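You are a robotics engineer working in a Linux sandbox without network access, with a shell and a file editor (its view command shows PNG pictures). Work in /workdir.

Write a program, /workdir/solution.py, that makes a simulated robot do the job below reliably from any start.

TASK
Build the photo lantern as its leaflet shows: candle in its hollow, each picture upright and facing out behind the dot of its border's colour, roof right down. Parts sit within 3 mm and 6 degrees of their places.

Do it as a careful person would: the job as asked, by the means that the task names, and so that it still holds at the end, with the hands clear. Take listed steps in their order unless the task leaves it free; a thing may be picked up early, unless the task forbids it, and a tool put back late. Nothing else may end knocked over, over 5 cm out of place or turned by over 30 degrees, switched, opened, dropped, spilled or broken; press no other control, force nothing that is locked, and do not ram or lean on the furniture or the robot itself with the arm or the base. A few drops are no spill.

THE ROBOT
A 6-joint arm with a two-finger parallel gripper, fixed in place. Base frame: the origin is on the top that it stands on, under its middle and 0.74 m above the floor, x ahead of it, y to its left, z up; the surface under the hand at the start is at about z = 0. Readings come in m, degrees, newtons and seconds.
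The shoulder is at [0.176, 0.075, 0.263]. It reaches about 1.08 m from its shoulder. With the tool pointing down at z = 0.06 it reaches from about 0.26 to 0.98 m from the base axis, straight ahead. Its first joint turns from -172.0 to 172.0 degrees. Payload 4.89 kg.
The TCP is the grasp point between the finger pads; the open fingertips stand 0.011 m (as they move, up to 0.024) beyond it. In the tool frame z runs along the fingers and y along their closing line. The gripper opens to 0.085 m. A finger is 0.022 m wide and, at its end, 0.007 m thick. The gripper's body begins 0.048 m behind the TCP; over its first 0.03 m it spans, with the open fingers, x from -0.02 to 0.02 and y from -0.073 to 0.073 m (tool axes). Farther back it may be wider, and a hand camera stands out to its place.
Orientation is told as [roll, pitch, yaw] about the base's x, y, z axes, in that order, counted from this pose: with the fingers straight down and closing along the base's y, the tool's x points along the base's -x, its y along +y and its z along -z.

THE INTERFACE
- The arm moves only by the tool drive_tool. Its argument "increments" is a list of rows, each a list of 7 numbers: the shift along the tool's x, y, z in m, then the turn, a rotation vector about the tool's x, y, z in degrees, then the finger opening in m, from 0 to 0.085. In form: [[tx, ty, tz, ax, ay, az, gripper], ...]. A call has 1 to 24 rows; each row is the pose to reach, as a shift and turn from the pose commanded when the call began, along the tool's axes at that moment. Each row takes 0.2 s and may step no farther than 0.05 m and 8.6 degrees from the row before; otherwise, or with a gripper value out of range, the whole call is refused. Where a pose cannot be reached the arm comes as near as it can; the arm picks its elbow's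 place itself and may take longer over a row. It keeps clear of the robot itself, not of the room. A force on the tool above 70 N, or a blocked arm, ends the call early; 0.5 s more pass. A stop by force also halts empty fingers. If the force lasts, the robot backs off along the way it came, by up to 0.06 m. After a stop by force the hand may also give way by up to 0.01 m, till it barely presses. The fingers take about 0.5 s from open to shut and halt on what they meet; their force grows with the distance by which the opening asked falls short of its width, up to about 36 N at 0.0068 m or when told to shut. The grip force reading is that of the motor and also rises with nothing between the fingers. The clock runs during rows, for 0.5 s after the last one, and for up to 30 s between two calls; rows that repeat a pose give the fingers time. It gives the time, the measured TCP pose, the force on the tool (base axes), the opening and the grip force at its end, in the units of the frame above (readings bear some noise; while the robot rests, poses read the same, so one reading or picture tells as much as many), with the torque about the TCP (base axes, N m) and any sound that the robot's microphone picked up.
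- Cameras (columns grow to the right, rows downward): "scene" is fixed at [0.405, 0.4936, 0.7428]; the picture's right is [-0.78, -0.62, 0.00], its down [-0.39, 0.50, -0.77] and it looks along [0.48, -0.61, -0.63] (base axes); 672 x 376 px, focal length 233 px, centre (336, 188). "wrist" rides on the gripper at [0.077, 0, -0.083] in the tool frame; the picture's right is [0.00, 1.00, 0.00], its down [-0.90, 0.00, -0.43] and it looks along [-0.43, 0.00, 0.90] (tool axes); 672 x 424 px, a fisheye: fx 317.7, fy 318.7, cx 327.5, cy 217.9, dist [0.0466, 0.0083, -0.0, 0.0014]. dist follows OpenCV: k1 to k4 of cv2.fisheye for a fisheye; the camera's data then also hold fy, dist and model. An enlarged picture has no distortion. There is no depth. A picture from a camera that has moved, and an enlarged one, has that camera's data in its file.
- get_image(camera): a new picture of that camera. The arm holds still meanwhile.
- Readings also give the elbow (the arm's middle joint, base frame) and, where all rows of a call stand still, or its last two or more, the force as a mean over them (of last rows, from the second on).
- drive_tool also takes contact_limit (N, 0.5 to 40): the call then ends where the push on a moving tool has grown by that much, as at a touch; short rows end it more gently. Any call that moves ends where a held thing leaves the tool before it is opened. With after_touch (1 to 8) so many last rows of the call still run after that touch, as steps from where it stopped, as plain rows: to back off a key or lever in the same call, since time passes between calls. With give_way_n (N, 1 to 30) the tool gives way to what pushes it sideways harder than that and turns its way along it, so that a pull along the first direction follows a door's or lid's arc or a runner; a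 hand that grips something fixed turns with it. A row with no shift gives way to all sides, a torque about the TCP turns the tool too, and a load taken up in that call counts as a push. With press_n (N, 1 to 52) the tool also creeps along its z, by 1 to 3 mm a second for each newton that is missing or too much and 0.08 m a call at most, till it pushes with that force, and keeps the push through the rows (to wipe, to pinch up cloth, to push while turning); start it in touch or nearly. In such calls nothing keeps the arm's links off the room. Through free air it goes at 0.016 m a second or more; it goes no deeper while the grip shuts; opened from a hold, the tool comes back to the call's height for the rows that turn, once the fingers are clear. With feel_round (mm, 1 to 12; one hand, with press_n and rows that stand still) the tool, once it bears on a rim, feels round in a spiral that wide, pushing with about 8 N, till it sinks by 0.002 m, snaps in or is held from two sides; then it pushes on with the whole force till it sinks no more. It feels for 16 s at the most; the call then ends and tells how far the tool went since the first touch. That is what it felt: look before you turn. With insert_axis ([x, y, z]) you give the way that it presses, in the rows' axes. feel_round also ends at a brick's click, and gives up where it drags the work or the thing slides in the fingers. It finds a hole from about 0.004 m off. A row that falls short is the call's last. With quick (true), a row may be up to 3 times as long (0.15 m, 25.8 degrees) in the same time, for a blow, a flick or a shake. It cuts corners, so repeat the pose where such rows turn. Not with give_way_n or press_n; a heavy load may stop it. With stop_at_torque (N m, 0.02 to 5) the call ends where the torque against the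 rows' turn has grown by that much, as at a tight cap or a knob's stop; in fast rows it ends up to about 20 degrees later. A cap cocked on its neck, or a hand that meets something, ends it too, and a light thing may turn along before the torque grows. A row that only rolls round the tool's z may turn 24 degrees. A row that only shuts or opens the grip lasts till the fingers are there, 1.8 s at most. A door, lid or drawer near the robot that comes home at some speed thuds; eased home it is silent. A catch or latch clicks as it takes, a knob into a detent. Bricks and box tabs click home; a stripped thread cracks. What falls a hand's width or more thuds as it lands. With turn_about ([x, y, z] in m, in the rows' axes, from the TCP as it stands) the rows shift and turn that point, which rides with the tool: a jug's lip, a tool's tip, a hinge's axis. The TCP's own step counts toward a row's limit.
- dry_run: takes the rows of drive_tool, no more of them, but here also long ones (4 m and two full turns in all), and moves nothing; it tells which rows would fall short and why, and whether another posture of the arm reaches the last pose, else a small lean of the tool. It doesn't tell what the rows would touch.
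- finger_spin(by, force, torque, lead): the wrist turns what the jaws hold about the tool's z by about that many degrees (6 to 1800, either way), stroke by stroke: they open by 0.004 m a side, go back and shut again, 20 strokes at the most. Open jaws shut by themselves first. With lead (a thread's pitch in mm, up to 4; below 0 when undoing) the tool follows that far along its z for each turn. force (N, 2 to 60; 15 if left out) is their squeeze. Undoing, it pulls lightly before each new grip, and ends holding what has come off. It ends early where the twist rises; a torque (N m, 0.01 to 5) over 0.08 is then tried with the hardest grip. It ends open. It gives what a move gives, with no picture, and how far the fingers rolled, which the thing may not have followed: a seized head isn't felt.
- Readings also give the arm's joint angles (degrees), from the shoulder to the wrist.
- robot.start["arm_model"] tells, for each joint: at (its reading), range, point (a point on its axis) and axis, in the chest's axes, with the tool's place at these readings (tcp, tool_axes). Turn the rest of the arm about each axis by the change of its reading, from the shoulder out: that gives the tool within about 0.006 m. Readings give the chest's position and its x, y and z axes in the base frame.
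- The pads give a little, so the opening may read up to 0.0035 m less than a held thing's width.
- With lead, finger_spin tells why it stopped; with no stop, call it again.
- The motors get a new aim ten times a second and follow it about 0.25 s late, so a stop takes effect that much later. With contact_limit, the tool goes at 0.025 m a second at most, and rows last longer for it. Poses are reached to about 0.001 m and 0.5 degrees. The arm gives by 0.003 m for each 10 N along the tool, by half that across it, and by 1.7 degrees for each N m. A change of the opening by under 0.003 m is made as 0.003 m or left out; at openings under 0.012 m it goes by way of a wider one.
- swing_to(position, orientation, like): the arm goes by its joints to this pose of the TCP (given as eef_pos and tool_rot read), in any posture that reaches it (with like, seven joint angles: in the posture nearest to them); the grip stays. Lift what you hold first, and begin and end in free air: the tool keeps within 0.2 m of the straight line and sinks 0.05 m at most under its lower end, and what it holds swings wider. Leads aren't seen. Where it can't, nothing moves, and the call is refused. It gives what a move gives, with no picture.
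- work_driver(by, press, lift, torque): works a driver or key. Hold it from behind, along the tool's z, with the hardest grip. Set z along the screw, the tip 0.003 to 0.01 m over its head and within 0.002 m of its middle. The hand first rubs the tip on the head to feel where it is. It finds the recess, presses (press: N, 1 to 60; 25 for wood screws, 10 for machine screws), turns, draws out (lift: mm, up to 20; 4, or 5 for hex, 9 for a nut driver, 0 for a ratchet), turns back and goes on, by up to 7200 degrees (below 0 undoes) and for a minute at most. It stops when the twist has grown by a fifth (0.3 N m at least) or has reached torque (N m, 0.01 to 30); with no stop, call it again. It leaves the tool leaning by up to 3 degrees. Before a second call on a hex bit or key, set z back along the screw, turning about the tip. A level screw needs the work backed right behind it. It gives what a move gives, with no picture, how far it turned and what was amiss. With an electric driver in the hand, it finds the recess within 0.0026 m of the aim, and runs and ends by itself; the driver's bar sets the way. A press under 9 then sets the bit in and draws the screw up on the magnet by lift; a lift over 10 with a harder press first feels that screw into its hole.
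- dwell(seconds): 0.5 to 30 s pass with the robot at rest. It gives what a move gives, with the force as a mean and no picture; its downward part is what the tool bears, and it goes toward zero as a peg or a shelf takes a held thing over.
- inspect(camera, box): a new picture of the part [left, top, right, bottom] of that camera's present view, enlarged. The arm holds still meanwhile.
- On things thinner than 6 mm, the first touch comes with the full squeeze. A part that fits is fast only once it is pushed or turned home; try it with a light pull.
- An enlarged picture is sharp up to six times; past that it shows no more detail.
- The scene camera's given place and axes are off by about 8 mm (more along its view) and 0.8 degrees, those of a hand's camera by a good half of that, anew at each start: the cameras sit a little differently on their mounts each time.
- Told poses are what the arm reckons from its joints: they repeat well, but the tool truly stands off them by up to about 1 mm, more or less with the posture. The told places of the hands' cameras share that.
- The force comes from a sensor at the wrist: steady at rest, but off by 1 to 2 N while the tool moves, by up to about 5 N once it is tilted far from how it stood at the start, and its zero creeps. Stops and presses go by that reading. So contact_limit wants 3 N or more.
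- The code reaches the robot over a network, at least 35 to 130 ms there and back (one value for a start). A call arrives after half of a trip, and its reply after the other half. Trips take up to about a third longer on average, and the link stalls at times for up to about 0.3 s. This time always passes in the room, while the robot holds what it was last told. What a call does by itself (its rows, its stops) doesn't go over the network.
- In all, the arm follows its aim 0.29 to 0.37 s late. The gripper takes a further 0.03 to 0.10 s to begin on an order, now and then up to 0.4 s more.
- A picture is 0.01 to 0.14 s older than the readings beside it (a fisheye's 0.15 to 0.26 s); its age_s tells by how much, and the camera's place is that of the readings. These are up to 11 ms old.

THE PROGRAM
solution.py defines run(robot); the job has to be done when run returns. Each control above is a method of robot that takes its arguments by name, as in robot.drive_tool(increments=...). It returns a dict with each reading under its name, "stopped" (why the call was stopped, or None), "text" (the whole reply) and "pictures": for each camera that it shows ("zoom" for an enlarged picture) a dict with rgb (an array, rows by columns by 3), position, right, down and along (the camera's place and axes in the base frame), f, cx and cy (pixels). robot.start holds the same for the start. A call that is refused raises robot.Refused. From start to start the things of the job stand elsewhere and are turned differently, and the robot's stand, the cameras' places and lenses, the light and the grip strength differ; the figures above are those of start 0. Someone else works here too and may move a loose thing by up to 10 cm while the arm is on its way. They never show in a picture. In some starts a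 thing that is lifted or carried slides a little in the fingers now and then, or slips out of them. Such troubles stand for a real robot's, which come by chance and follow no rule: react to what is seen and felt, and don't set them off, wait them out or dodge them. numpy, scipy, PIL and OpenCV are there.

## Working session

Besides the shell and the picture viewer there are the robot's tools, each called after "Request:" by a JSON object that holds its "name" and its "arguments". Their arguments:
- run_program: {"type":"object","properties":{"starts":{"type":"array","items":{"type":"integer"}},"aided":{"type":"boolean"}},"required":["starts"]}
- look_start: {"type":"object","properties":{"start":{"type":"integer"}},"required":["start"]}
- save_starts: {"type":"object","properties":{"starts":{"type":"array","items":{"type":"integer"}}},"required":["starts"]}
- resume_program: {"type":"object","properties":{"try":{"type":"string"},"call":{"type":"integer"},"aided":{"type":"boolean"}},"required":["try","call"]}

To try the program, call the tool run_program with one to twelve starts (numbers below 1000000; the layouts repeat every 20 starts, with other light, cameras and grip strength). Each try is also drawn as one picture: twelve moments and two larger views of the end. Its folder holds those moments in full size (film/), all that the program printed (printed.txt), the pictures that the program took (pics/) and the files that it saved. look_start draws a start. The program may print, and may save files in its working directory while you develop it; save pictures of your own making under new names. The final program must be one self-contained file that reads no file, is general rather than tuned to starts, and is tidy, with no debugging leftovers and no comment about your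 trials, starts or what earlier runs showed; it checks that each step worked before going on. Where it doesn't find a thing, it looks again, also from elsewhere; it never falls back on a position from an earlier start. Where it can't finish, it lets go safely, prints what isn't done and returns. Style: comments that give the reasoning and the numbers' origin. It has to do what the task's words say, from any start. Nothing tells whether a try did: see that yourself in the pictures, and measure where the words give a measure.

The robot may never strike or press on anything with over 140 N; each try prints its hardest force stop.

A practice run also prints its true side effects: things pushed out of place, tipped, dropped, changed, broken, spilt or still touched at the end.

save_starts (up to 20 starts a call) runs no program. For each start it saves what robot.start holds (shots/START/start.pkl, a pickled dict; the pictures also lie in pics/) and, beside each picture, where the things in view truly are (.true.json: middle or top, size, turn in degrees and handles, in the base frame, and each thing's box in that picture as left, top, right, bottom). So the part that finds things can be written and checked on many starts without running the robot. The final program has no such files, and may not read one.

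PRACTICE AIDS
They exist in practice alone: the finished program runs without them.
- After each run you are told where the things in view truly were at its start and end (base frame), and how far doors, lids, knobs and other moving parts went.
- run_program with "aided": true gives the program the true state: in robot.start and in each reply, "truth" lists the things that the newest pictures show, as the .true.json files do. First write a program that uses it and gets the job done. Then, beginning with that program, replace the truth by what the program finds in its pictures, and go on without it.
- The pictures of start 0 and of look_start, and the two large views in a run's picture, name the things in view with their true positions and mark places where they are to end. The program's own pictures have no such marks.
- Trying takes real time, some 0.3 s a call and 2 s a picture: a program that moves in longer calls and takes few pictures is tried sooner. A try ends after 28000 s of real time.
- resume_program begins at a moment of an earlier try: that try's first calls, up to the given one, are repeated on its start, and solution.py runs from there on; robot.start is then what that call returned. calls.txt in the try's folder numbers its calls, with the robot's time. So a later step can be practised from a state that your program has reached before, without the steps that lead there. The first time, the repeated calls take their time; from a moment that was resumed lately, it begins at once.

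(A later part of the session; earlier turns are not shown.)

```bash
cd /workdir && cat src/60_parts.py src/70_look.py
```

```text
# ---------------------------------------------------------------------------------------------
# The parts: how each is found, held and put in.
# ---------------------------------------------------------------------------------------------

QUARTERS = (0, 90, 180, 270)

# tool and pads are in the part's axes; pads is where they touch it, with y along their closing
# line. release is how far above its seat the part has to be let go, since the hand is in the way.
Grasp = namedtuple("Grasp", "tool pads width opening release cost")


class Part:
    holder = None               # the shape of what it stands in at first
    rest = shift(z=MAT_Z)       # how it stands, but for its place and heading
    posts = ()                  # the posts that guide it in
    pitches = (0, 12, -12, 24, -24)     # how the hand may lean between the pads
    # How far it may have moved in the fingers, at most and as a rule (mm and degrees, pads' axes).
    # Flat pads fix all but a slide across or along them and a turn between them.
    held_limits, held_spread = [6, 0, 16, 0, 6, 0], [1.5, 0.5, 2, 0.4, 1.5, 0.5]
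    top = None                  # how high it is, if it may be pushed there
    check_from = 0              # where it is checked from, in multiples of its way from the base's middle

    def __init__(self, name, seat):
        self.name = name
        self.seat = seat        # its place, in the base's axes
        self.pose = None        # where it is while loose, as long as that is known
        self.last = None        # where it was when it got lost
        self.home = None        # where it stood at first
        self.built = None       # where it was last seen in the lantern, in the base's axes

    def grasps(self, pose):
        """(pose, grasp) pairs by which it can be put in its place."""
        pads = [turn(z=spin) @ shift(z=self.grip_height) for spin in self.grip_turns]
        return [(pose, Grasp(T @ DOWN @ turn(y=pitch), T, self.width, self.opening, 0, 0))
                for T, pitch in itertools.product(pads, self.pitches)]

    def landings(self):
        """(rest, headings) for the ways in which it may have come to rest."""
        return [(shift(z=z), self.headings) for z in self.levels]


class Candle(Part):
    shape, marks, fallen_marks, headings = CANDLE, CANDLE_MARKS, FALLEN_CANDLE_MARKS, [0]
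    telltale = "yellow", FLAME      # the paint and points that tell it from a like outline: the empty hollow
    middle, size = 0.012, 0.035     # for aiming close-ups: a height on it, and their half width
    width, opening = 0.038, 0.056
    grip_height = 0.030         # leaves the fingertips 8 mm up, clear of the 6 mm deep hollow's rim
    grip_turns = seat_turns = range(0, 360, 30)
    entry = HOLLOW_DEPTH        # how far above its seat it first meets the lantern
    loose_spread = [2, 2, 0.7, 0.1, 0.1, 0]
    levels = MAT_Z, BASE_TOP    # what it may land on


class Roof(Part):
    shape, marks, fallen_marks, headings = ROOF, ROOF_MARKS, ROOF_MARKS, range(0, 90, 5)
    telltale = "teal", frame(47, 15)
    middle, size = 0.03, 0.075
    width, opening = 0.032, 0.054
    grip_height, top = 0.062, 0.067
    grip_turns = seat_turns = QUARTERS
    entry = TENON
    loose_spread = [2, 2, 0.7, 0.1, 0.1, 1]
    held_limits, held_spread = [4, 0, 16, 0, 8, 10], [1.5, 0.5, 2, 1.5, 2, 3]    # its round knob can spin
    levels = MAT_Z, 0.03, BASE_TOP + POST_BODY + TENON

    def __init__(self, posts):
        super().__init__("roof", shift(z=POST_BODY))
        self.posts = posts


class TallPart(Part):
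    """A part that topples when it falls. It is then pinched by its sides with the hand leaning
    about halfway over, and stood up by leaning the hand as far the other way."""

    def pinches(self, heights, pitches, rolls=(0,)):
        """pitch is the tool's angle to the part; depth, how far past its middle the pads reach.
        Without a roll, the camera is on the side of the part's foot."""
        width, opening = self.pinch_width, self.pinch_width + 0.01
        for spin, height, pitch, depth, roll in itertools.product(self.pinch_turns, heights, pitches, self.depths, rolls):
            pads = turn(z=spin) @ shift(z=height)
            corner = shift(x=0.011 * np.sign(90 - pitch), z=-fingertip(width))      # the pads' lowest
            tool = pads @ shift(x=depth) @ DOWN @ turn(y=-pitch) @ corner @ turn(z=roll)
            cost = (max(self.depths) - depth + 0.2 * abs(height - heights[0])) / MM
            yield Grasp(tool, pads, width, opening, self.release(height), cost)

    def grasps(self, pose):
        found = super().grasps(pose)
        if lean(pose) > 20:
            found += itertools.product(self.either_end(pose), self.pinches(self.pinch_heights, (30, 38, 45, 52)))
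        return found

    def carries(self, pose):
        """(pose, grasp) pairs that only serve to lay it down somewhere else."""
        heights = (0.05, 0.037, 0.062, 0.025, 0.074, 0.012, 0.086)
        return list(itertools.product([pose], self.pinches(heights, range(45, 136, 15), (0, 180))))

    def lying(self, x, y, z, heading, tilt=90):
        """Its pose with its middle at this point, tipped over by the tilt."""
        return shift(x, y, z) @ turn(z=heading) @ turn(x=tilt) @ shift(z=-self.length / 2)

    def landings(self):
        def propped(tilt, floor):
            return self.lying(0, 0, floor + self.width / 2 + self.length / 2 * np.cos(np.radians(tilt)), 0, tilt)

        rests = [propped(90, MAT_Z), propped(90, BASE_TOP)] + [propped(tilt, MAT_Z) for tilt in (76, 56, 32)]
        return [(T, self.headings) for T in (self.rest, shift(z=BASE_TOP))] + [(T, range(0, 360, 8)) for T in rests]


class Post(TallPart):
    shape, marks, headings, holder, rest = POST, POST_MARKS, [0], RACK, shift(z=RACK_TOP)
    middle, size = 0.06, 0.045
    width, opening = 0.014, 0.036
    grip_height, top = POST_BODY, POST_BODY + TENON
    grip_turns = seat_turns = QUARTERS
    entry = TENON
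    loose_spread = [2, 2, 0.7, 0.5, 0.5, 3]
    length, fallen_marks = POST_BODY, FALLEN_POST_MARKS
    telltale = "lit brown", [(5.5 * i, 5.5 * j, z) for i, j in CORNERS for z in (20, 50, 80)]
    pinch_width, pinch_turns, pinch_heights = 0.014, QUARTERS, (0.08, 0.068, 0.09)
    depths = 0.011, 0.0055, 0.003       # it is 7 mm from its middle to what it lies on

    def either_end(self, pose):
        return [pose, pose @ shift(z=POST_BODY) @ turn(x=180)]

    def release(self, height):
        return 0


class Pane(TallPart):
    shape, headings, holder = PANE, range(0, 180, 5), STAND
    middle, size = 0.06, 0.055
    width, opening = 0.003, 0.028
    grip_height = top = PANE_HEIGHT
    grip_turns, seat_turns = (0, 180), (0,)
    pitches = (0, 12, -12, -24)     # at +24 the camera would no longer see its lower corner
    entry = POST_BODY + TENON
    check_from = 3              # from in front, since edge on its height wouldn't show
    loose_spread = [2, 1, 0.5, 1.5, 0.1, 1]     # it leans by about 2 degrees in its stand
    length = PANE_HEIGHT
    pinch_width, pinch_turns, pinch_heights = 0.072, (90, 270), (0.078, 0.088, 0.066)
    depths = 0.01, 0.005, 0.002     # at the least, the tips come down on what it lies on

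    def __init__(self, colour, posts):
        side = turn(z=90 * SIDE_COLOURS.index(colour) - 90) @ shift(y=PITCH)
        super().__init__(f"{colour} pane", side)
        self.colour, self.marks, self.fallen_marks = colour, pane_marks(colour), fallen_pane_marks(colour)
        self.telltale = colour, [(x, 0, 95) for x in range(-24, 25, 8)]
        self.posts = [post for post in posts if norm((post.seat - side)[:3, 3]) < 1.5 * PITCH]

    def either_end(self, pose):
        return [pose]

    def release(self, height):
        """Pads on its sides reach up to 18 mm below where they hold it, and must stay above the posts."""
        return self.entry + 0.004 - (height - 0.018)


def leaflet():
    """The parts in the order of the leaflet's steps 2 to 8."""
    posts = [Post(f"post {n + 1}", shift(i * PITCH, j * PITCH)) for n, (i, j) in enumerate(CORNERS)]
    panes = [Pane(colour, posts) for colour in ("blue", "orange", "green", "red")]
    return [Candle("candle", shift(z=-HOLLOW_DEPTH)), *posts, *panes, Roof(posts)]

# ---------------------------------------------------------------------------------------------
# Keeping track of what is where.
# ---------------------------------------------------------------------------------------------

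SURVEY_Z = 0.38         # from here one wide picture takes in the whole mat
SEEN = 0.5              # share of a shape's edges that must match; bare mat gives under 0.3
BASE_SPREAD = [2, 2, 0.7, 0.05, 0.05, 1]


def facing(point):
    """The yaw that puts the last joint near the middle of its range at this place."""
    return np.degrees(np.arctan2(point[1], point[0])) - 15


def camera_over(point, z, x=0.0, y=0.0):
    """The hand's pose that has the camera over a point, or so far aside along the tool's axes."""
    return hand_down(*point[:2], z, facing(point)) @ shift(x - 0.077, y)


class Lookout:
    def __init__(self, robot):
        self.arm = Arm(robot)
        self.cameras = Cameras(robot, self.arm)
        self.parts = leaflet()
        self.base = None        # the base's pose
        self.mat = None         # the mat's pose
        self.mat_tone = None    # its colour in the wrist camera
        self.held = None        # the part in the fingers
        self.grasp = None       # how it was taken
        self.grip = None        # its pose in the tool's axes

    def other_parts(self, but=None):
        poses = [(part, part.pose if part.built is None else self.base @ part.built) for part in self.parts]
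        return [(part.shape, pose) for part, pose in poses if pose is not None and part not in (but, self.held)]

    def things(self, but=None):
        """(shape, pose) of all that is known to stand on the mat, the base first."""
        holders = [(part.holder, part.home) for part in self.parts if part.holder and part.home is not None]
        return [(BASE, self.base), (PLATE, shift())] + holders + self.other_parts(but)

    def room(self, tool, opening, but=None):
        """The least gaps between the arm's end in this pose and the things, and the surroundings."""
        hand, wrist = hand_shape(opening, camera=True), wrist_points(tool)
        points = carry(tool, hand.points)

        def gap(shape, pose):
            return min(shape.distance(pose, points), shape.distance(pose, wrist) - WRIST_RADIUS,
                       hand.distance(tool, carry(pose, shape.points)))

        return (min(gap(shape, pose) for shape, pose in self.things(but) if shape is not PLATE),
                min(gap(shape, self.mat @ pose) for shape, pose in SURROUNDINGS))

    def seat(self, part):
        """The part's place in the room; a pane or the roof is aimed at its posts' tops as they are."""
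        if not part.posts:
            return self.base @ part.seat
        meant = np.array([carry(between(part.seat, post.seat), [0, 0, POST_BODY])[:2] for post in part.posts])
        seen = np.array([carry(between(part.seat, post.built), [0, 0, POST_BODY + 0.005])[:2] for post in part.posts])
        off = seen.mean(0) - meant.mean(0)
        twist = np.angle(np.vdot(meant @ [1, 1j], (seen - off) @ [1, 1j]), deg=True)
        return self.base @ part.seat @ shift(*off) @ turn(z=twist)

    def past_held(self, view):
        if self.held:
            view.blockers.append((self.held.shape, view.tool @ self.grip))
        return view

    def wide(self):
        return self.past_held(self.cameras.wide())

    def close_up(self, point, half):
        return self.past_held(self.cameras.close_up(point, half))

    def paint(self, view, colour):
        return likeness(tones(view.rgb) - self.mat_tone, colour)

    def has_paint(self, part, view, pose):
        """Whether three of its telltale points show its paint; the others may be hidden."""
        colour, points = part.telltale
        paint = sample(cv2.blur(self.paint(view, colour), (5, 5)), view.project(carry(pose, np.array(points) * MM)))
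        return np.sort(paint)[-3:].mean() > 0.25

    def visit(self, tool):
        """Goes to a viewpoint, or as near as the walls allow, if it is in reach; returns whether it did."""
        if self.mat is not None:
            tool, spot = tool.copy(), between(self.mat, tool)[:2, 3]
            tool[:2, 3] = carry(self.mat, [*np.clip(spot, *VIEWING_AREA), 0])[:2]
            if min(self.room(tool, self.arm.opening)) < 0.01:
                return False
        if self.arm.spin_to(tool) is None:
            return False
        self.arm.travel(tool)
        return True

    # ----- The base -----

    def over_base(self):
        """What may hide the base: the known things, and any lost part, as if it were in its place."""
        lost = [part for part in self.parts if part.built is None and part.pose is None and part.last is not None]
        return self.things()[1:] + [(part.shape, self.base @ part.seat) for part in lost]

    def find_base(self):
        """Follows the likeliest sighting of the four dots, till a close-up confirms one."""
        known = self.base
        if known is None:       # the dots score about 0.95, the leaflet's drawings about 0.6
            middle, radius, least_score, least_share = np.zeros(2), 0.9, 0.75, 0.7
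            limits, spread = [6, 6, 12, 0, 0, 5], [3, 3, 10, 1, 1, 2]       # the camera's place isn't known yet
        else:                   # parts may hide dots and edges, but it can only have moved by 10 cm
            middle, radius, least_score, least_share = known[:2, 3], 0.12, 0.3, SEEN
            limits, spread = [8, 8, 0, 0, 0, 5], BASE_SPREAD

        def sightings(view):
            survey = Survey(against_white(view), middle, radius, 0.004)
            found = survey.search(BASE_MARKS, shift(z=BASE_TOP), range(0, 360, 6), 3)
            return [(score, pose) for score, pose in found if INNER_RADIUS < norm(pose[:2, 3]) < 0.85]

        def confirms(guess):
            view = self.close_up(guess[:3, 3], 0.09)
            self.base = guess       # what is built goes with it
            pose, share = match(view, BASE, [guess], limits, spread, self.over_base())
            self.base = at_height(upright(pose), guess[2, 3]) if share > least_share else known
            return share > least_share

        for aside in () if known is None else ((0.12, 0), (0, 0.12), (0, -0.12)):       # to see under the roof
            if self.visit(camera_over(known[:3, 3], TRAVEL_Z, *aside)) and confirms(known):
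                return
        leads, tried = [], []
        for _ in range(10):
            leads += sightings(self.cameras.scene()) + sightings(self.wide())
            leads = [lead for lead in leads if all(norm((lead[1] - T)[:2, 3]) > 0.03 for T in tried)]
            score, guess = max(leads, key=lambda lead: lead[0], default=(0, None))
            if score < least_score:
                here = self.arm.pose
                any(self.visit(hand_down(*here[:2, 3], SURVEY_Z, yaw_of(here) + spin)) for spin in (80, 120))
                continue
            if self.visit(camera_over(guess[:3, 3], SURVEY_Z)):
                guess = max(sightings(self.wide()), key=lambda lead: lead[0], default=(0, guess))[1]
                if confirms(guess):
                    return
            tried.append(guess)
        raise Trouble("the base is nowhere to be seen")

    def calibrate(self):
        """The wrist camera sits up to 12 mm off its told place and the holes allow about 1 mm,
        so its true place is worked out from views of the base, turned and leaning all ways."""
        sightings, middle = [], self.base[:3, 3]
        for spin, roll, pitch in ((-135, 0, 0), (-90, 15, 15), (-45, -15, 0), (0, 0, -20),
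                                  (45, 15, 0), (90, -15, -15), (135, 0, 15)):
            goal = hand_down(*middle[:2], 0.185, facing(middle) + spin) @ turn(roll, pitch)
            spin = self.arm.spin_to(goal)
            if spin is None:
                continue
            if sightings:
                self.arm.swing(goal, spin)
            else:
                self.arm.travel(goal)
            view = self.close_up(middle, 0.085)
            seen, share = match(view, BASE, [self.base], [24, 24, 12, 0, 0, 0], [8, 8, 8, 2, 2, 3])
            seen, share = fit(view, BASE, seen, [8, 8, 8, 2, 2, 3])
            if share < 0.7:
                raise Trouble("the base isn't where it was")
            sightings.append((view, seen))
        self.base, misfit = self.cameras.learn_mount(sightings, self.base)
        if len(sightings) < 4 or misfit > 0.6:      # mm; agreeing views leave 0.1 to 0.3
            raise Trouble("the views of the base disagree")

    def locate_base(self, view, rough):
        limits, others = [8, 8, 0, 0, 0, 4] if rough else [2, 2, 0, 0, 0, 0], self.over_base()
        if len(view.outline(BASE, self.base, others)[0]) > 25:      # a pinched part may hide it
            pose, share = match(view, BASE, [self.base], limits, BASE_SPREAD, others)
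            if share < SEEN:
                raise Trouble("the base isn't where it was")
            self.base = upright(pose)

    def locate_posts(self, view, posts):
        """A post has play in its hole, so its top may stand a millimetre or more aside.
        Returns those that weren't made out."""
        unseen = []
        for post in posts:
            pose, share = fit(view, POST, self.base @ post.built, [0.2, 0.2, 0.2, 1, 1, 2], self.things(but=post))
            if share > SEEN:
                post.built = between(self.base, pose)
            else:
                unseen.append(post)
        return unseen

    # ----- Loose parts -----

    def survey(self):
        """Wide views of the mat from four sides, with their tones."""
        middle, views = self.base[:3, 3], []
        spins = (135, 45, -45, -135) if self.arm.reading["joint angles"][-1] < 0 else (-135, -45, 45, 135)
        for spin in spins:
            if self.visit(hand_down(*middle[:2], SURVEY_Z, facing(middle) + spin) @ shift(x=0.1)):
                views.append(self.wide())
        return against_mat(views, middle)

    def find_parts(self):
        """Finds the mat, and the parts as they stand at the start."""
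        middle = self.base[:3, 3]
        survey = Survey(self.survey(), middle, 0.55, 0.003)
        self.mat = survey.mat_pose()
        self.mat_tone = np.median([mat_tone(view, middle) for view, _ in survey.views], 0)
        taken = []
        for part in self.parts:
            found = [pose for score, pose in survey.search(part.marks, part.rest, part.headings, 9)
                     if score > 0.33 and BASE.distance(self.base, pose[None, :3, 3]) > 0.01
                     and all(norm((pose - T)[:2, 3]) > 0.025 for T in taken)]
            if found:
                pose = found[0]
                if isinstance(part, Post):      # a first guess; the close-up tries other headings too
                    pose = pose @ turn(z=heading(self.mat))
                part.home = part.pose = self.face_front(pose, survey.views) if isinstance(part, Pane) else pose
                taken.append(pose)

    @staticmethod
    def face_front(pose, views):
        """A pane's pose, turned round if need be so that its y axis comes out of the picture."""
        points = carry(pose, [(x * MM, 0, z * MM) for x in range(-20, 21, 5) for z in range(30, 81, 5)])
        votes = 0
        for view, tone in views:        # a back is at least 0.7 plain, a picture under 0.2
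            side = (view.eye - points[0]) @ pose[:3, 1] / norm(view.eye - points[0])
            plain = likeness(sample(np.float32(tone), view.project(points)), "plain")
            votes += (abs(side) > 0.15) * side * (view.shows(points) * (0.45 - plain)).sum()
        return pose @ turn(z=0 if votes > 0 else 180)

    def lose(self, part, why):
        part.last, part.pose = part.pose, None
        raise Trouble(f"the {part.name} {why}")

    def locate_standing(self, part):
        """Fits a part that the survey has found, in a close-up."""
        view = self.close_up(carry(part.pose, [0, 0, part.middle]), part.size + 0.015)
        others = self.things(but=part)[1:]
        spins = (0, 15, -15, 30, -30, 45) if isinstance(part, Post) else (0,)
        pose, _ = match(view, part.shape, [part.pose @ turn(z=spin) for spin in spins],
                        [14, 14, 0, 0, 0, 6 * (len(part.headings) > 1)], part.loose_spread, others)
        pose, share = fit(view, part.shape, pose, part.loose_spread, others)
        if share < SEEN:
            self.lose(part, "isn't where it was")
        part.pose = self.face_front(pose, [(view, tones(view.rgb) - self.mat_tone)]) if isinstance(part, Pane) else pose
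        if part.holder and norm((pose - part.home)[:2, 3]) < 0.02:
            part.home = at_height(upright(pose), part.rest[2, 3])

    def locate_near(self, part, axes):
        """The last look before the grasp, from so near that the camera's errors hardly count."""
        size = part.size if lean(part.pose) < 20 else 0.075
        view = self.close_up(carry(part.pose, [0, 0, part.middle]), size)
        pose, share = match(view, part.shape, [part.pose], [2, 2, 0, 0, 0, 0], [1, 1, 0.3, 0.3, 0.3, 0.5],
                            self.things(but=part)[1:], axes)
        if share < 0.4:
            self.lose(part, "isn't where it was")
        part.pose = pose

    def leads(self, part, views):
        """Poses on or near the mat where the part's colours show, the likeliest first and 5 cm apart."""
        views = [without(view, tone, self.other_parts(but=part)) for view, tone in views]
        survey = Survey(views, self.base[:3, 3], 0.55, 0.004)
        last = (self.base if part.last is None else part.last)[:2, 3]
        found = [(score - 0.3 * norm(pose[:2, 3] - last), pose) for rest, headings in part.landings()
                 for score, pose in survey.search(part.fallen_marks, rest, headings, 3, z_step=0.008)]
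        middles = []
        for score, pose in sorted(found, key=lambda lead: -lead[0]):
            middle = carry(pose, [0, 0, part.middle])
            near_mat = (abs(carry(np.linalg.inv(self.mat), middle)[:2]) < MAT_HALF + 0.15).all()
            in_the_open = PLATE.distance(shift(), np.array([[*middle[:2], 0.08]])) > 0
            if near_mat and in_the_open and all(norm((middle - other)[:2]) > 0.05 for other in middles):
                middles.append(middle)
                yield pose

    def seek(self, part):
        """Finds a part that has fallen or been moved, however it has come to rest."""
        if not any(self.examine(part, guess) for guess in itertools.islice(self.leads(part, self.survey()), 3)):
            raise Trouble(f"the {part.name} is nowhere to be seen")

    def examine(self, part, guess):
        """Looks at a guess from all round, and settles the part's pose if it is there."""
        middle, views = carry(guess, [0, 0, part.middle]), []
        for x, y in (0, -0.15), (0.14, 0), (0, 0.15), (-0.02, 0):
            if self.visit(camera_over(middle, TRAVEL_Z, x, y)):
                views.append(self.close_up(middle, 0.11))
        pose, share = self.fit_all(part, guess, views)
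        if share < SEEN or sum(self.has_paint(part, view, pose) for view in views) < 2:
            return False
        if isinstance(part, Post) and lean(pose) > 20:      # the pads will roll it level
            level = np.cross(pose[:3, 2], [0, 0, 1]) @ pose[:3, :2]
            pose = pose @ turn(z=np.degrees(np.arctan2(level[1], level[0])))
        part.pose = self.right_way_up(part, pose, views) if isinstance(part, Pane) else pose
        return True

    def fit_all(self, part, guess, views):
        """A pose from several close-ups, first by colour and then by edges; and the edges' share."""
        if len(views) < 2:
            return guess, 0.0
        others, spread = self.things(but=part), [2, 2, 2, 2, 2, 2]
        tinted = [without(view, tones(view.rgb) - self.mat_tone, self.other_parts(but=part)) for view in views]
        pose = home_in(tinted, part.fallen_marks, guess, part.middle)
        rolls, limits = [0], [3, 3, 3, 2, 2, 2]
        if isinstance(part, Post):      # colour doesn't tell how it is rolled, and its ends only roughly
            pose = pose if pose[2, 2] > 0 else part.either_end(pose)[1]
            rolls, limits = range(0, 90, 10), [5, 5, 15, 4, 4, 0]
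        for scale in 1, 0.6, 0.3:
            axes = pose @ shift(z=part.middle)
            starts, reach = candidates(views, part.shape, [pose @ turn(z=roll) for roll in rolls],
                                       scale * np.array(limits), others, axes)
            tries = [[(view, *fit(view, part.shape, start, spread, others, axes, reach)) for view in views]
                     for start in starts]
            fits = sorted(max(tries, key=lambda fits: sum(share for _, _, share in fits)), key=lambda f: -f[2])[:3]
            pose = triangulate(fits, part.shape)
        return pose, fits[1][2]

    def right_way_up(self, part, pose, views):
        """Settles which end of a pane is its top, and which face its picture."""
        pose = self.face_front(pose, [(view, tones(view.rgb) - self.mat_tone) for view in views])
        other_way = shift(z=PANE_HEIGHT) @ turn(y=180)
        if abs(pose[2, 2]) > 0.8:       # it stands, as it fell, on its foot
            return pose if pose[2, 2] > 0 else pose @ other_way
        middle = carry(pose, [0, 0, PANE_HEIGHT / 2])
        self.visit(camera_over(middle + 0.2 * np.sign(pose[2, 1]) * pose[:3, 1], 0.24))
        view = self.close_up(middle, 0.068)
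        seen, _ = match(view, PANE, [pose], [2, 0, 2, 0, 0, 0], [1, 1, 1, 1, 1, 1], self.things(but=part))
        return pose if squareness(view, seen, self.paint(view, part.colour)) > 0 else pose @ other_way

    # ----- The part in the fingers, and in the lantern -----

    def check_hold(self):
        # The pads give, so the opening reads a little under the part's width.
        if self.held and not max(0.001, self.grasp.width - 0.004) < self.arm.width < self.grasp.width + 0.002:
            part, self.held = self.held, None
            part.pose = self.arm.pose @ self.grip
            self.lose(part, "isn't in the fingers")

    def look_at_held(self):
        self.check_hold()
        part = self.held
        pinched = self.grasp.width > part.width or self.grip[2, 2] > -0.88
        middle = carry(self.arm.pose @ self.grip, [0, 0, part.middle])
        view = self.cameras.close_up(middle, 0.08 if pinched else part.size + 0.015)
        guess, pads = view.tool @ self.grip, view.tool @ between(self.grasp.tool, self.grasp.pads)
        if isinstance(part, Pane) and not pinched:
            pads = guess @ shift(z=PANE_HEIGHT - 0.01)
            pose, share = slid_pane(view, guess, pads, self.paint(view, part.colour))
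            pose, _ = fit(view, PANE, pose, [0.3, 0.3, 1, 0.2, 0.5, 0.3], (), pads, 0.6 * MM)
        else:
            pose, share = match(view, part.shape, [guess], part.held_limits, part.held_spread, self.things(), pads)
        if share < 0.4:
            raise Trouble(f"the {part.name} can't be made out in the fingers")
        self.grip = between(view.tool, pose)

    def measure(self, part):
        """A view that shows the part at or over its place, if any, and how far it is off (mm, degrees)."""
        middle = self.base[:2, 3]
        front = middle + part.check_from * (self.seat(part)[:2, 3] - middle)
        yaw = yaw_of(self.arm.pose)
        for spot, spin in (front, 0), (middle, 90), (middle, -90):
            self.arm.travel(hand_down(*spot, TRAVEL_Z, yaw + spin))
            view = self.close_up(carry(self.base, [0, 0, part.seat[2, 3] / 2 + part.middle]), 0.095)
            self.locate_base(view, rough=False)
            spread, others = [0.5, 0.5, 0.5, 0.5, 0.5, 1], self.things(but=part)
            pose, share = fit(view, part.shape, self.seat(part), spread, others)
            raised = [shift(z=z) @ self.seat(part) for z in np.arange(0.003, part.entry + 0.002, 0.002)]
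            high, high_share = match(view, part.shape, raised, np.zeros(6), spread, others)
            if high_share > share + 0.12:       # long upright edges match at any height
                pose, share = high, high_share
            if share > SEEN and self.has_paint(part, view, pose):
                return view, to_steps(between(self.base @ part.seat, pose))
        return None, None
```

```bash
cd /workdir && cat src/80_build.py
```

```text
# ---------------------------------------------------------------------------------------------
# Building.
# ---------------------------------------------------------------------------------------------

TOUCH = 5               # N at which lowering ends; a part slides in the fingers at 16 N
MAX_LEAN = 53           # degrees; beyond it the gripper's body would come down on the mat


def with_margin(tool, margin):
    """Poses round this one that must be in reach too, to leave room for corrections."""
    inward = -0.01 * margin * tool[:2, 3] / norm(tool[:2, 3])
    return [tool @ turn(z=5 * margin), tool @ turn(z=-5 * margin), shift(*inward, -0.006 * margin) @ tool]


def approach_axes(tool, point):
    """Axes at a point, with y along the closing line and z the way up that stays between the pads."""
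    T = shift(*point)
    across = np.cross(tool[:3, 1], [0, 0, 1])
    T[:3, 0], T[:3, 1] = across / norm(across), tool[:3, 1]
    T[:3, 2] = np.cross(T[:3, 0], T[:3, 1])
    return T


class Builder(Lookout):
    def __init__(self, robot):
        super().__init__(robot)
        self.failed = []        # poses of the hand from which nothing was taken

    # ----- Choosing how to hold the hand -----

    def awkwardness(self, tool, opening, part):
        """A cost for a pose of the hand: for leaning, for a last joint far from its middle, for passing
        near other things, for holding the camera out beyond the mat, and for crowding the robot itself.
        Infinite if it would touch."""
        tilt = 180 - lean(tool)
        if tilt > MAX_LEAN:
            return np.inf
        things, surroundings = self.room(tool, opening, but=part)
        if things < 0.5 * MM or surroundings < -1 * MM:     # fingertips may graze the mat
            return np.inf
        outside = max(abs(carry(between(self.mat, tool), [0.1, 0, -0.09])[:2]) - MAT_HALF)
        plate = PLATE.distance(shift(), carry(tool, hand_shape(opening, camera=True).points))
        wrist = norm(wrist_points(tool)[0, :2])
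        return (tilt / 2 + tilt ** 2 / 200 + 0.03 * abs(wrap(yaw_of(tool) - facing(tool[:2, 3])))
                + 3 * max(0, 15 - things / MM) + 0.5 * max(0, outside / MM + 10)
                + 4 * max(0, 5 - plate / MM) + 0.5 * max(0, (INNER_RADIUS - wrist) / MM))

    def seats(self, part, grasp):
        """The poses in which the part may be let go in the lantern, by how it is turned there."""
        return {spin: shift(z=grasp.release) @ self.seat(part) @ turn(z=spin) for spin in part.seat_turns}

    def ways_to(self, goals, part, grasp):
        """(cost, key, tool's pose) for those of the part's goals where the hand has room, handiest first."""
        tools = {key: goal @ grasp.tool for key, goal in goals.items()}
        ways = [(self.awkwardness(tool, grasp.opening, part), key, tool) for key, tool in tools.items()]
        return sorted((way for way in ways if way[0] < np.inf), key=lambda way: way[0])

    def can_reach(self, tool, margin=1.0):
        return self.arm.spin_to(tool, with_margin(tool, margin)) is not None

    def choose(self, part, choices, goal=None):
        """The handiest (pose, grasp) pair that has room and reach both where the part is and at
        the goal, or else at its seat. None if there is no such pair."""
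        options = []
        for pose, grasp in choices:
            tool = pose @ grasp.tool
            cost = self.awkwardness(tool, grasp.opening, part) + grasp.cost
            cost += sum(30 for failed in self.failed if norm(to_steps(between(failed, tool))) < 25)
            if cost < np.inf:
                ways = self.ways_to(self.seats(part, grasp) if goal is None else {0: goal}, part, grasp)
                options += [(cost + ways[0][0], pose, grasp, ways)] if ways else []
        options.sort(key=lambda option: option[0])
        for margin, (_, pose, grasp, ways) in itertools.product((1, 0.5, 0.2, 0), options[:24]):
            self.arm.opening = grasp.opening
            if self.can_reach(pose @ grasp.tool, margin) and any(self.can_reach(tool, margin) for _, _, tool in ways):
                return pose, grasp
        return None

    def free_spots(self, part):
        """The three points of the mat that are farthest from everything else, but 6 cm apart."""
        points = carry(self.mat, [(x, y, MAT_Z) for x in np.arange(-0.3, 0.31, 0.02) for y in np.arange(-0.1, 0.11, 0.02)])
        taken = np.vstack([carry(pose, shape.points) for shape, pose in self.things(but=part)])[::3, :2]
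        free = norm(points[:, None, :2] - taken, 2).min(1) * (abs(norm(points[:, :2], 1) - 0.55) < 0.2)
        for _ in range(3):
            spot = points[free.argmax()]
            free[norm(points - spot, 1) < 0.06] = 0
            yield spot

    # ----- Taking -----

    def take(self, part, grasp):
        arm = self.arm
        arm.opening = grasp.opening
        self.failed.append(part.pose @ grasp.tool)      # till it has worked
        axes = approach_axes(part.pose @ grasp.tool, (part.pose @ grasp.pads)[:3, 3])
        up = axes[:3, 2]
        arm.travel(shift(*0.05 * up) @ part.pose @ grasp.tool)
        self.locate_near(part, axes)
        tool = part.pose @ grasp.tool
        arm.go(shift(*0.04 * up) @ tool)
        arm.settle(shift(*0.04 * up) @ tool)
        touched = arm.line(tool, step=0.005, contact_limit=6)
        if norm((arm.pose - tool)[:3, 3]) > 0.003:
            self.lose(part, "can't be got at")
        if not touched:
            arm.settle(tool)
        arm.fingers(0)
        error = to_steps(between(arm.pose, tool))       # the pads square it
        self.held, self.grasp = part, grasp
        self.grip = from_steps(error * [1, 0, 1, 0, 1, 0]) @ np.linalg.inv(grasp.tool)
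        self.check_hold()
        self.failed.pop()
        arm.go(shift(*0.025 * up) @ arm.pose, step=0.006)       # straight out of its holder
        self.check_hold()
        if (clear := self.clear_of_plate(arm.pose)) is not None:
            arm.go(clear, step=0.006)

    def clear_of_plate(self, tool):
        """A pose farther out from which the held part can rise past the robot's plate, if one is needed."""
        def gap(tool):
            return PLATE.distance(shift(), carry(tool @ self.grip, self.held.shape.points) * [1, 1, 0] + [0, 0, 0.08])

        outward = tool[:2, 3] / norm(tool[:2, 3])
        tools = [shift(*outward * way) @ tool for way in np.arange(0, 0.1, 0.002)]
        return None if gap(tool) > 0.012 else next((T for T in tools if gap(T) > 0.012), tools[-1])

    def set_down(self, pose):
        part, arm = self.held, self.arm
        tool = pose @ np.linalg.inv(self.grip)
        above = shift(z=0.025) @ tool
        clear = self.clear_of_plate(above)
        arm.travel(above if clear is None else clear)
        arm.go(above)
        arm.line(shift(z=-0.004) @ tool, step=0.003, contact_limit=TOUCH)
        self.let_go()
        part.pose = pose

    def lay_out(self, part):
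        """Moves a fallen part to where there is room to take it for the lantern."""
        tilt = 90 * np.sign(part.pose[2, 1])        # the same side stays up
        for x, y, z in self.free_spots(part):
            poses = [part.lying(x, y, z + part.width / 2, angle, tilt) for angle in range(0, 360, 30)]
            there = self.choose(part, [(pose, grasp) for pose in poses for T, grasp in part.grasps(pose) if T is pose])
            here = there and self.choose(part, part.carries(part.pose), shift(z=0.012) @ there[0])
            if here:
                self.take(part, here[1])
                self.set_down(there[0])
                if not self.examine(part, part.pose):
                    self.lose(part, "isn't where it was laid")
                return

    def pick(self, part):
        if part.pose is None:
            self.seek(part)
        elif lean(part.pose) < 5 and (choice := self.choose(part, part.grasps(part.pose))):
            # Seen from straight above, a tall part's place and height can't be told apart.
            sides = [at_height(choice[0] @ choice[1].tool @ shift(y=side), TRAVEL_Z) for side in (0.11, -0.11)]
            self.arm.travel(min(sides, key=lambda tool: abs(norm(tool[:2, 3]) - 0.55)))
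            self.locate_standing(part)
        choice = self.choose(part, part.grasps(part.pose))
        if not choice and isinstance(part, TallPart) and lean(part.pose) > 20:
            self.lay_out(part)
            choice = self.choose(part, part.grasps(part.pose))
        if not choice:
            self.lose(part, "can't be got at")
        part.pose, grasp = choice
        self.take(part, grasp)

    # ----- Putting in -----

    def tool_at(self, spin, height, aside=0.0):
        """The tool's pose that has the held part so far above its place, or a share of the way from
        there toward the base's middle."""
        seat = self.seat(self.held)
        return shift(*aside * (self.base - seat)[:2, 3], height) @ seat @ turn(z=spin) @ np.linalg.inv(self.grip)

    def height(self):
        """How far the held part is above its place."""
        return (self.arm.pose @ self.grip)[2, 3] - self.seat(self.held)[2, 3]

    def place(self, part):
        arm = self.arm
        ways = self.ways_to(self.seats(part, self.grasp), part, self.grasp)
        spin = next((spin for margin in (1, 0.2, 0) for _, spin, tool in ways if self.can_reach(tool, margin)), None)
        if spin is None:
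            raise Trouble(f"the {part.name}'s place is out of reach")
        over = at_height(self.tool_at(spin, 0, 0.3), TRAVEL_Z)
        arm.travel(straightened(over))
        self.look_at_held()
        self.locate_base(self.close_up(self.base[:3, 3], 0.09), rough=True)
        if lean(over) <= 150:
            arm.go(over)
        for attempt in range(4):
            arm.go(self.tool_at(spin, part.entry + 0.014, 0.3))
            self.look_at_held()
            view = self.close_up(carry(self.base, [0, 0, part.seat[2, 3] / 2 + part.entry / 2]), 0.085)
            self.locate_base(view, rough=False)
            self.locate_posts(view, part.posts)
            arm.go(self.tool_at(spin, part.entry + 0.012), step=0.01)
            arm.go(self.tool_at(spin, part.entry + 0.004), step=0.005)
            arm.settle(self.tool_at(spin, part.entry + 0.004), self.grip[:3, 3])
            self.lower(part)
            if self.went_in(part, feel=attempt > 0):
                return
            arm.go(shift(z=part.entry + 0.014 - self.height()) @ arm.pose, step=0.01)
        raise Trouble(f"the {part.name} doesn't go in")

    def lower(self, part):
        """Straight down till it touches: slowly at the mouth and at the bottom, since the arm
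        stops 0.3 s late and then presses with 3 N for each millimetre."""
        arm, release = self.arm, self.grasp.release
        stages = [(part.entry - 0.018, 0.002), (release or 0.008, 0.005)] if part.entry > 0.03 else []
        for height, step in stages + [(-0.008, 0.002)] * (not release):
            if arm.line(shift(z=height - self.height()) @ arm.pose, step, contact_limit=TOUCH):
                break
        self.check_hold()

    def went_in(self, part, feel):
        if isinstance(part, Pane):      # 20 mm down the grooves it is in; drawn back, it would pull a post out
            return self.height() < 0.08
        if self.height() > 0.002:       # it may have slid in the fingers
            self.look_at_held()
        if self.height() > 0.002 and feel:
            down = [float(x) for x in -self.arm.pose[2, :3]]
            self.arm.drive([self.arm.pose] * 3, press_n=8, feel_round=3, insert_axis=down)
            self.check_hold()
        return self.height() < 0.002

    def let_go(self):
        self.arm.fingers(self.grasp.opening)
        self.held = None
        self.arm.go(shift(z=0.05) @ self.arm.pose, step=0.015)

    def press_home(self, part, height):
        """Pushes a part that has stuck on its way down, with the tips of the shut fingers."""
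        arm = self.arm
        tools = [self.seat(part) @ turn(z=spin) @ shift(z=part.top + fingertip(0)) @ DOWN for spin in (0, 180)]
        tool = min(tools, key=lambda tool: abs(wrap(yaw_of(tool) - facing(tool[:2, 3]))))
        arm.opening = 0
        arm.travel(shift(z=height + 0.015) @ tool)
        arm.line(shift(z=-0.002) @ tool, step=0.002, contact_limit=12)
        arm.rise()

    def check(self, part):
        """Whether the part is in its place, if need be after a push; if so, it counts as built."""
        view, miss = self.measure(part)
        if view and miss[2] > 2 and part.top:
            self.press_home(part, miss[2] * MM)
            view, miss = self.measure(part)
        if not view or norm(miss[:3]) > 3 or norm(miss[3:]) > 6:        # the task's tolerances
            return False
        part.built = part.seat
        posts = [post for post in self.parts if isinstance(post, Post) and post.built is not None]
        for post in () if isinstance(part, Roof) else self.locate_posts(view, posts):
            if self.measure(post)[0] is None:       # something that fell may have knocked it out
                post.pose, post.built = self.base @ post.seat, None
                self.lose(post, "is no longer in its place")
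        return True

    def install(self, part):
        if self.held is not part:
            if part.pose is None and self.check(part):      # it may have fallen into its place
                return
            self.pick(part)
        self.place(part)
        part.pose, part.last = None, self.seat(part)
        self.let_go()
        if not self.check(part):
            raise Trouble(f"the {part.name} isn't in its place")

    def missing(self):
        return [part for part in self.parts if part.built is None]

    def build(self):
        while self.missing():
            self.install(self.missing()[0])

    def regroup(self):
        """After trouble: up and out of the way, and a fresh look at the base."""
        try:
            self.check_hold()
        except Trouble as trouble:
            print(trouble)
        if not self.held and self.arm.opening < 0.02:
            self.arm.fingers(self.grasp.opening if self.grasp else 0.03)
        self.arm.rise()
        self.find_base()

    def prepare(self):
        self.base = self.mat = None
        self.arm.rise()
        self.find_base()
        self.calibrate()
        self.find_parts()

    def park(self):
        """Leaves the hand empty and clear; a part that is still held goes back where it was taken."""
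        if self.held:
            self.set_down(self.held.pose)
        self.arm.rise()


def run(robot):
    def persist(step, mend, tries):
        """Runs a step till it works, mending things before each new try. Returns whether it did."""
        for attempt in range(tries):
            try:
                if attempt:
                    mend()
                step()
                return True
            except (Trouble, robot.Refused, ValueError) as trouble:     # the last from a fit gone astray
                print(trouble)
        return False

    builder = Builder(robot)
    if persist(builder.prepare, lambda: None, 3):
        persist(builder.build, builder.regroup, 14)
    persist(builder.park, builder.regroup, 2)
    missing = ", ".join(part.name for part in builder.missing())
    print(f"Not done: {missing}" if missing else "The lantern is built.")
```

```bash
cd /workdir && cat dev/st.sh dev/lg.sh dev/debug.py dev/xdrop.py dev/drop.sh dev/mk.sh && ls runs | tail -30
```

```text
#!/bin/bash
# st.sh RUN... : short story of drops and recoveries
for r in "$@"; do for d in /workdir/runs/$r*; do echo "=== $(basename $d): $(tail -1 $d/printed.txt)"
grep "DROPPED\|TROUBLE in \(install\|park\|regroup\)\|true minus\|  true \|-> False\|-> True\|lay_out \|press_home\|short of\|left the tool \|feel_round\|hand lean [1-9][0-9]\|TRUTH moved.*base" $d/log.txt | grep -v "TROUBLE.*left the tool\|TROUBLE in lay" | sed 's/array//g; s/  */ /g; s/-> (.*hand lean/-> hand lean/; s/, .z., .*//; s/!! TROUBLE in install/!!/; s/drive .* stopped in row/REAL SLIP row/' | awk '{k=$0; sub(/^ *[0-9.]+ /,"",k)} k!=p{print} {p=k}' | cut -c1-130; done; done
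#!/bin/bash
# lg.sh RUN : the recovery story of a run
grep -v "TRUTH held\|locate_base\|locate_posts\|look_at_held\|measure\|confirms\|find_base\|TROUBLE in \(pick\|install\)\| pick \|let_go\|calibrate\|TRUTH [a-ln-z]" /workdir/runs/$1/log.txt | sed 's/array//g; s/  */ /g' | cut -c1-170

# ======== development hooks ========
import pickle,sys,traceback,base64
np.set_printoptions(suppress=True,linewidth=200,precision=2)
_log=open('log.txt','w'); _st=dict(n=0,b=None,clock=0,depth=0,calls=0,truth=None,last={})
def LOG(*a): print('%6.1f'%_st['clock'],*a,file=_log); _log.flush()
_names={id(v):k for k,v in list(globals().items()) if isinstance(v,Shape)}
_ims={}
def _draw(view,shape,pose,others):
    if not hasattr(view,'tag'): view.tag='x'
    im=_ims.setdefault(view.tag,view.rgb[...,::-1].astype(np.uint8).copy())
    for u in view.outline(shape,pose,others)[1]: cv2.circle(im,tuple(np.int32(u*16)),14,(255,0,255),-1,cv2.LINE_AA,4)
    cv2.imwrite('v%s.jpg'%view.tag,im,[cv2.IMWRITE_JPEG_QUALITY,85])
_TN={'candle':'candle','post':'post','blue':'lake','orange':'sunset','green':'daisy','red':'poppy','roof':'roof'}
def _truth_held():
    b=_st['b']; T=_st['truth']
    if not(T and b and b.held and b.grip is not None): return
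    c=[t for t in T if _TN[b.held.name.split()[0]] in t['name']]
    if not c: return
    t=min(c,key=lambda t:norm(np.array(t['centre'])-b.arm.pose[:3,3])); h={'candle':.0175,'post':.05,'roof':.0335}.get(b.held.name.split()[0],.049)
    P=b.arm.pose@b.grip; d=(np.array(t['centre'])-carry(P,[0,0,h]))@b.arm.pose[:3,:3]*1000
    LOG('       TRUTH held %s: centre in tool'%b.held.name,(np.array(t['centre'])-b.arm.pose[:3,3])@b.arm.pose[:3,:3]*1000,'minus belief',d,'tilt',t['tilt'],'(belief %.1f)'%lean(P),'dyaw %.1f'%wrap(t['yaw']-heading(P),90))
def _H(p): return {'candle':.0175,'post':.05,'roof':.0335}.get(p.name.split()[0],.049)
def _truth_part(p):
    c=[t for t in _st['truth'] or () if _TN[p.name.split()[0]] in t['name']]
    if p.pose is not None and c:
        m=carry(p.pose,[0,0,_H(p)]); t=min(c,key=lambda t:norm(t['centre']-m)); LOG('       true minus belief',(t['centre']-m)*1000,'yaw',t['yaw'],'tilt',t['tilt'])
    else: LOG('       true',[(t['centre'],t['tilt']) for t in c])
_seen={}
def _note(T):
    for t in T:
        if 'post' not in t['name']: _seen[t['name']]=t
    P=[t for t in T if 'grooved post' in t['name']]
    if len(P)==4: _seen['posts']=P
def _verdict():
    if 'posts' not in _seen: return
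    b=_seen['plaster lantern base']; M=np.linalg.inv(shift(*b['centre'][:2])@turn(z=b['yaw'])); out=[]
    def one(n,t,want,dyaw,period):
        e=(carry(M,t['centre'])-want)*1000; a=wrap(t['yaw']-b['yaw']-dyaw,period) if period else 0
        out.append((norm(e),abs(a),t['tilt'],n))
    one('candle',_seen['battery candle'],[0,0,.0467],0,0); one('roof',_seen['lantern roof'],[0,0,.1687],0,90)
    for t in _seen['posts']: one('post',t,[*np.sign(carry(M,t['centre'])[:2])*.04,.085],0,90)
    for n,a in ('lake',180),('sunset',-90),('daisy',90),('poppy',0): one(n,_seen[n+' pane'],carry(turn(z=a),[0,-.04,.084]),a,360)
    bad=[o for o in out if o[0]>3 or o[1]>5 or o[2]>5]
    print('VERDICT','BAD %s'%bad if bad else 'ok','worst %.1f mm %.0f deg'%(max(o[0] for o in out),max(max(o[1:3]) for o in out)))
class _Proxy:
    def __init__(s,r): s._r=r; s.start=r.start; s.Refused=r.Refused
    def __getattr__(s,n):
        f=getattr(s._r,n)
        def g(**k):
            r=f(**k); _st['calls']+=1
            if 'clock' in r: _st['clock']=r['clock']
            if r.get('truth') and r.get('pictures'):
                _st['truth']=r['truth']; _note(r['truth'])
                for t in r['truth']:
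                    if 'post' in t['name'] or 'pane' in t['name']: continue
                    o=_st['last'].get(t['name']); _st['last'][t['name']]=t; b=_st['b']
                    if o and norm(np.subtract(o['centre'],t['centre']))>.003 and not(b and b.held and _TN[b.held.name.split()[0]] in t['name']): LOG('       TRUTH moved',t['name'],o['centre'],o['yaw'],'->',t['centre'],t['yaw'],t['tilt'])
            return r
        return g
_wv=Cameras.wrist_view
def wv(self,p):
    v=_wv(self,p); _st['n']+=1; v.tag='%03d'%_st['n']; _ims.clear(); b=_st['b']
    cv2.imwrite('v%s.jpg'%v.tag,p['rgb'][...,::-1],[cv2.IMWRITE_JPEG_QUALITY,85])
    pickle.dump(dict(jpg=cv2.imencode('.jpg',p['rgb'],[cv2.IMWRITE_JPEG_QUALITY,97,cv2.IMWRITE_JPEG_SAMPLING_FACTOR,cv2.IMWRITE_JPEG_SAMPLING_FACTOR_444])[1],tool=v.tool,focal=v.focal,centre=v.centre,dist=v.dist,width=self.arm.width,mount=self.mount,truth=_st['truth'],guess=_st.get('guess'),state=b and _state(b),by=[sys._getframe(k).f_code.co_name for k in range(1,5)]),open('v%s.pkl'%v.tag,'wb')); _truth_held(); return v
Cameras.wrist_view=wv
def _wrapfit(f,name):
    def g(view,shape,guess,*a,**k):
        _st['depth']+=1
        try: pose,share=f(view,shape,guess,*a,**k)
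        finally: _st['depth']-=1
        if not _st['depth'] and sys._getframe(1).f_code.co_name!='<genexpr>':
            g0=guess[0] if name=='match' else guess; a2=a[1:] if name=='match' else a
            oth=a2[1] if len(a2)>1 else (); ax=a2[2] if len(a2)>2 and a2[2] is not None else g0
            d=to_steps(between(ax,pose@np.linalg.inv(g0)@ax))
            LOG('   ',name,getattr(view,'tag',''),sys._getframe(1).f_code.co_name,_names.get(id(shape)),d,'share %.2f'%share,'n',len(view.outline(shape,pose,oth)[0])); _draw(view,shape,pose,oth)
        return pose,share
    return g
fit=_wrapfit(fit,'fit'); match=_wrapfit(match,'match')
_drive=Arm.drive
def drive(self,poses,**o):
    r=_drive(self,poses,**o); l=self.reading
    extra=[x for x in l['text'].split('\n') if 'sound' in x or 'heard' in x or 'went' in x]
    if r or o or extra: LOG('      drive',sys._getframe(2).f_code.co_name,o,'left',to_steps(between(self.pose,poses[-1])),'F',l['force'],'w',l['grip_width'],(r or '')[:110].replace('the force on the tool changed by as much as was asked','touch').split('; the com')[0],extra)
    return r
Arm.drive=drive
_expect=Arm.expect
def expect(self,goal,stopped):
    try: _expect(self,goal,stopped)
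    except Trouble:
        if not stopped: LOG('      short of',to_steps(goal),'by',to_steps(between(self.pose,goal)),self.reading['text'][:700].replace('\n',' | '))
        raise
Arm.expect=expect
_SIMPLE=(np.ndarray,int,float,str,bool,type(None),np.floating)
def _state(b):
    keep=lambda o:{k:v for k,v in o.__dict__.items() if isinstance(v,_SIMPLE)}
    return dict(grasp=b.grasp and tuple(b.grasp),builder=keep(b),cameras=keep(b.cameras),arm=keep(b.arm),parts=[keep(p) for p in b.parts],held=b.parts.index(b.held) if b.held else None,lens={k:(v if k!='rgb' else np.zeros(v.shape[:2]+(0,),np.uint8)) for k,v in b.cameras.lens.items()})
def _wrapm(name):
    f=getattr(Builder,name,None)
    if f is None: return
    def g(self,*a,**k):
        _st['b']=self; LOG(name,*[x.name for x in a if isinstance(x,Part)],'(call %d)'%_st['calls'] if name in('install','regroup') else '')
        if name in('install','regroup'): pickle.dump(dict(_state(self),regroup=name=='regroup'),open('state%d.pkl'%_st['calls'],'wb'))
        if name=='examine': _st['guess']=a[1]
        if name=='lower': LOG('    aim error',to_steps(between(self.seat(a[0]),self.arm.pose@self.grip)))
        try: r=f(self,*a,**k)
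        except Trouble as e: LOG('  !! TROUBLE in',name,e,'at',to_steps(self.arm.pose)[:3]); raise
        if name=='lower': LOG('    height %.1f'%(self.height()*1000),to_steps(between(self.seat(a[0]),self.arm.pose@self.grip)))
        if name in('examine','seek'): LOG('    ->',r,None if a[0].pose is None else ('centre',carry(a[0].pose,[0,0,_H(a[0])])*1000,'lean %.1f'%lean(a[0].pose),'z',a[0].pose[:3,2],'y',a[0].pose[:3,1])); _truth_part(a[0])
        if name=='choose': LOG('    ->',r and (to_steps(r[1].tool),'rel',r[1].release,'cost',r[1].cost,'hand lean %.0f'%(180-lean(r[0]@r[1].tool))))
        if name=='take': LOG('    grip',to_steps(self.grip)[:3],'w',self.arm.width,'lean %.1f'%(180-lean(self.arm.pose)),'j7',self.arm.reading['joint angles'][-1])
        if name=='calibrate': LOG('    mount',to_steps(between(self.cameras.told_mount,self.cameras.mount)),'base',to_steps(self.base))
        if name=='find_parts': LOG('    base',to_steps(self.base),[(p.name,None if p.pose is None else to_steps(p.pose).round().astype(int).tolist()) for p in self.parts if p.built is None])
        return r
    setattr(Builder,name,g)
for _n in 'find_base calibrate find_parts install pick take choose seek examine lay_out set_down place lower let_go check regroup park press_home'.split(): _wrapm(_n)
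_RESUME=None
#RESUME#
_run=run
def run(robot):
    robot=_Proxy(robot)
    if _RESUME:
        S=pickle.loads(base64.b64decode(_RESUME[1])); _st['calls']=_RESUME[0]; robot.start=dict(robot._r.dwell(seconds=0.5),pictures=dict(wrist=S['lens'])); _st['calls']+=1
        def prepare(b):
            b.__dict__.update(S['builder']); b.cameras.__dict__.update(S['cameras']); b.arm.__dict__.update(S['arm'])
            for p,d in zip(b.parts,S['parts']): p.__dict__.update(d)
            b.grasp=S['grasp'] and Grasp(*S['grasp']); b.held=None if S['held'] is None else b.parts[S['held']]; _st['b']=b
            if S.get('regroup'): b.regroup()
        Builder.prepare=prepare
    globals().get('experiment',_run)(robot); _verdict()

# ---- practice only: let go of parts in mid-carry, to have fallen parts to recover
_DROP=DROPLIST
_rng=np.random.default_rng(); _dr=dict(left=None,done={})
_take=Builder.take
def take(self,part,grasp):
    _dr['left']=None; _take(self,part,grasp)
    n=_dr['done'].get(part.name,0)
    if any(part.name.startswith(d) for d in _DROP) and not n: _dr['left']=int(_rng.integers(0,26))
Builder.take=take
_drive2=Arm.drive
def drive2(self,poses,**o):
    b=_st['b']
    if _dr['left'] is not None and b.held and not o:
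        if _dr['left']>=len(poses): _dr['left']-=len(poses)
        else:
            k=_dr['left']; _dr['left']=None; _dr['done'][b.held.name]=1
            if k>14: _drive2(self,poses[:k-14]); poses=poses[k-14:]; k=14
            poses=(list(poses)+[poses[-1]]*4)[:k+4]
            if poses[-1][2,3]<poses[k][2,3]-.01: poses=poses[:k+1]+[poses[k]]*3
            pass; rows=self.rows(poses)
            for r in rows[k:]: r[6]=min(.085,b.grasp.width+.02)
            self.reading=self.robot.drive_tool(increments=rows); self.opening=0; _drive2(self,[self.pose]*3)
            LOG('  ## DROPPED',b.held.name,'at',to_steps(poses[k])[:3]); return 'the held thing left the tool'
    return _drive2(self,poses,**o)
Arm.drive=drive2
#!/bin/bash
# drop.sh "['post','blue']" [resume RUN CALL]
cd /workdir; sed "s/DROPLIST/$1/" dev/xdrop.py > /tmp/xd.py; shift; dev/mk.sh x /tmp/xd.py "$@"
#!/bin/bash
# mk.sh [final] | [x file] [resume rundir call]
cd /workdir; cat src/[1-8]*.py > solution.py
if [ "$1" != final ]; then
  cat dev/debug.py >> solution.py
  if [ "$1" = x ]; then cat $2 >> solution.py; shift; shift; fi
  if [ "$1" = resume ]; then python3 - $2 $3 <<'P'
import sys,base64
s=open('solution.py').read()
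open('solution.py','w').write(s.replace('#RESUME#','_RESUME=(%s,%r)'%(sys.argv[2],base64.b64encode(open('runs/%s/state%s.pkl'%tuple(sys.argv[1:]),'rb').read()))))
P
  fi
fi
python3 -c "import ast;ast.parse(open('solution.py').read())"; wc -l solution.py
035_start5
036_start3
036_start5
037_start5
038_start3
039_start5
040_start12
040_start14
040_start16
040_start17
040_start19
040_start7
041_start100
041_start101
041_start102
041_start103
041_start104
041_start105
041_start106
041_start107
041_start108
041_start109
042_start108
042_start110
042_start111
042_start113
042_start114
042_start115
042_start118
042_start122
```

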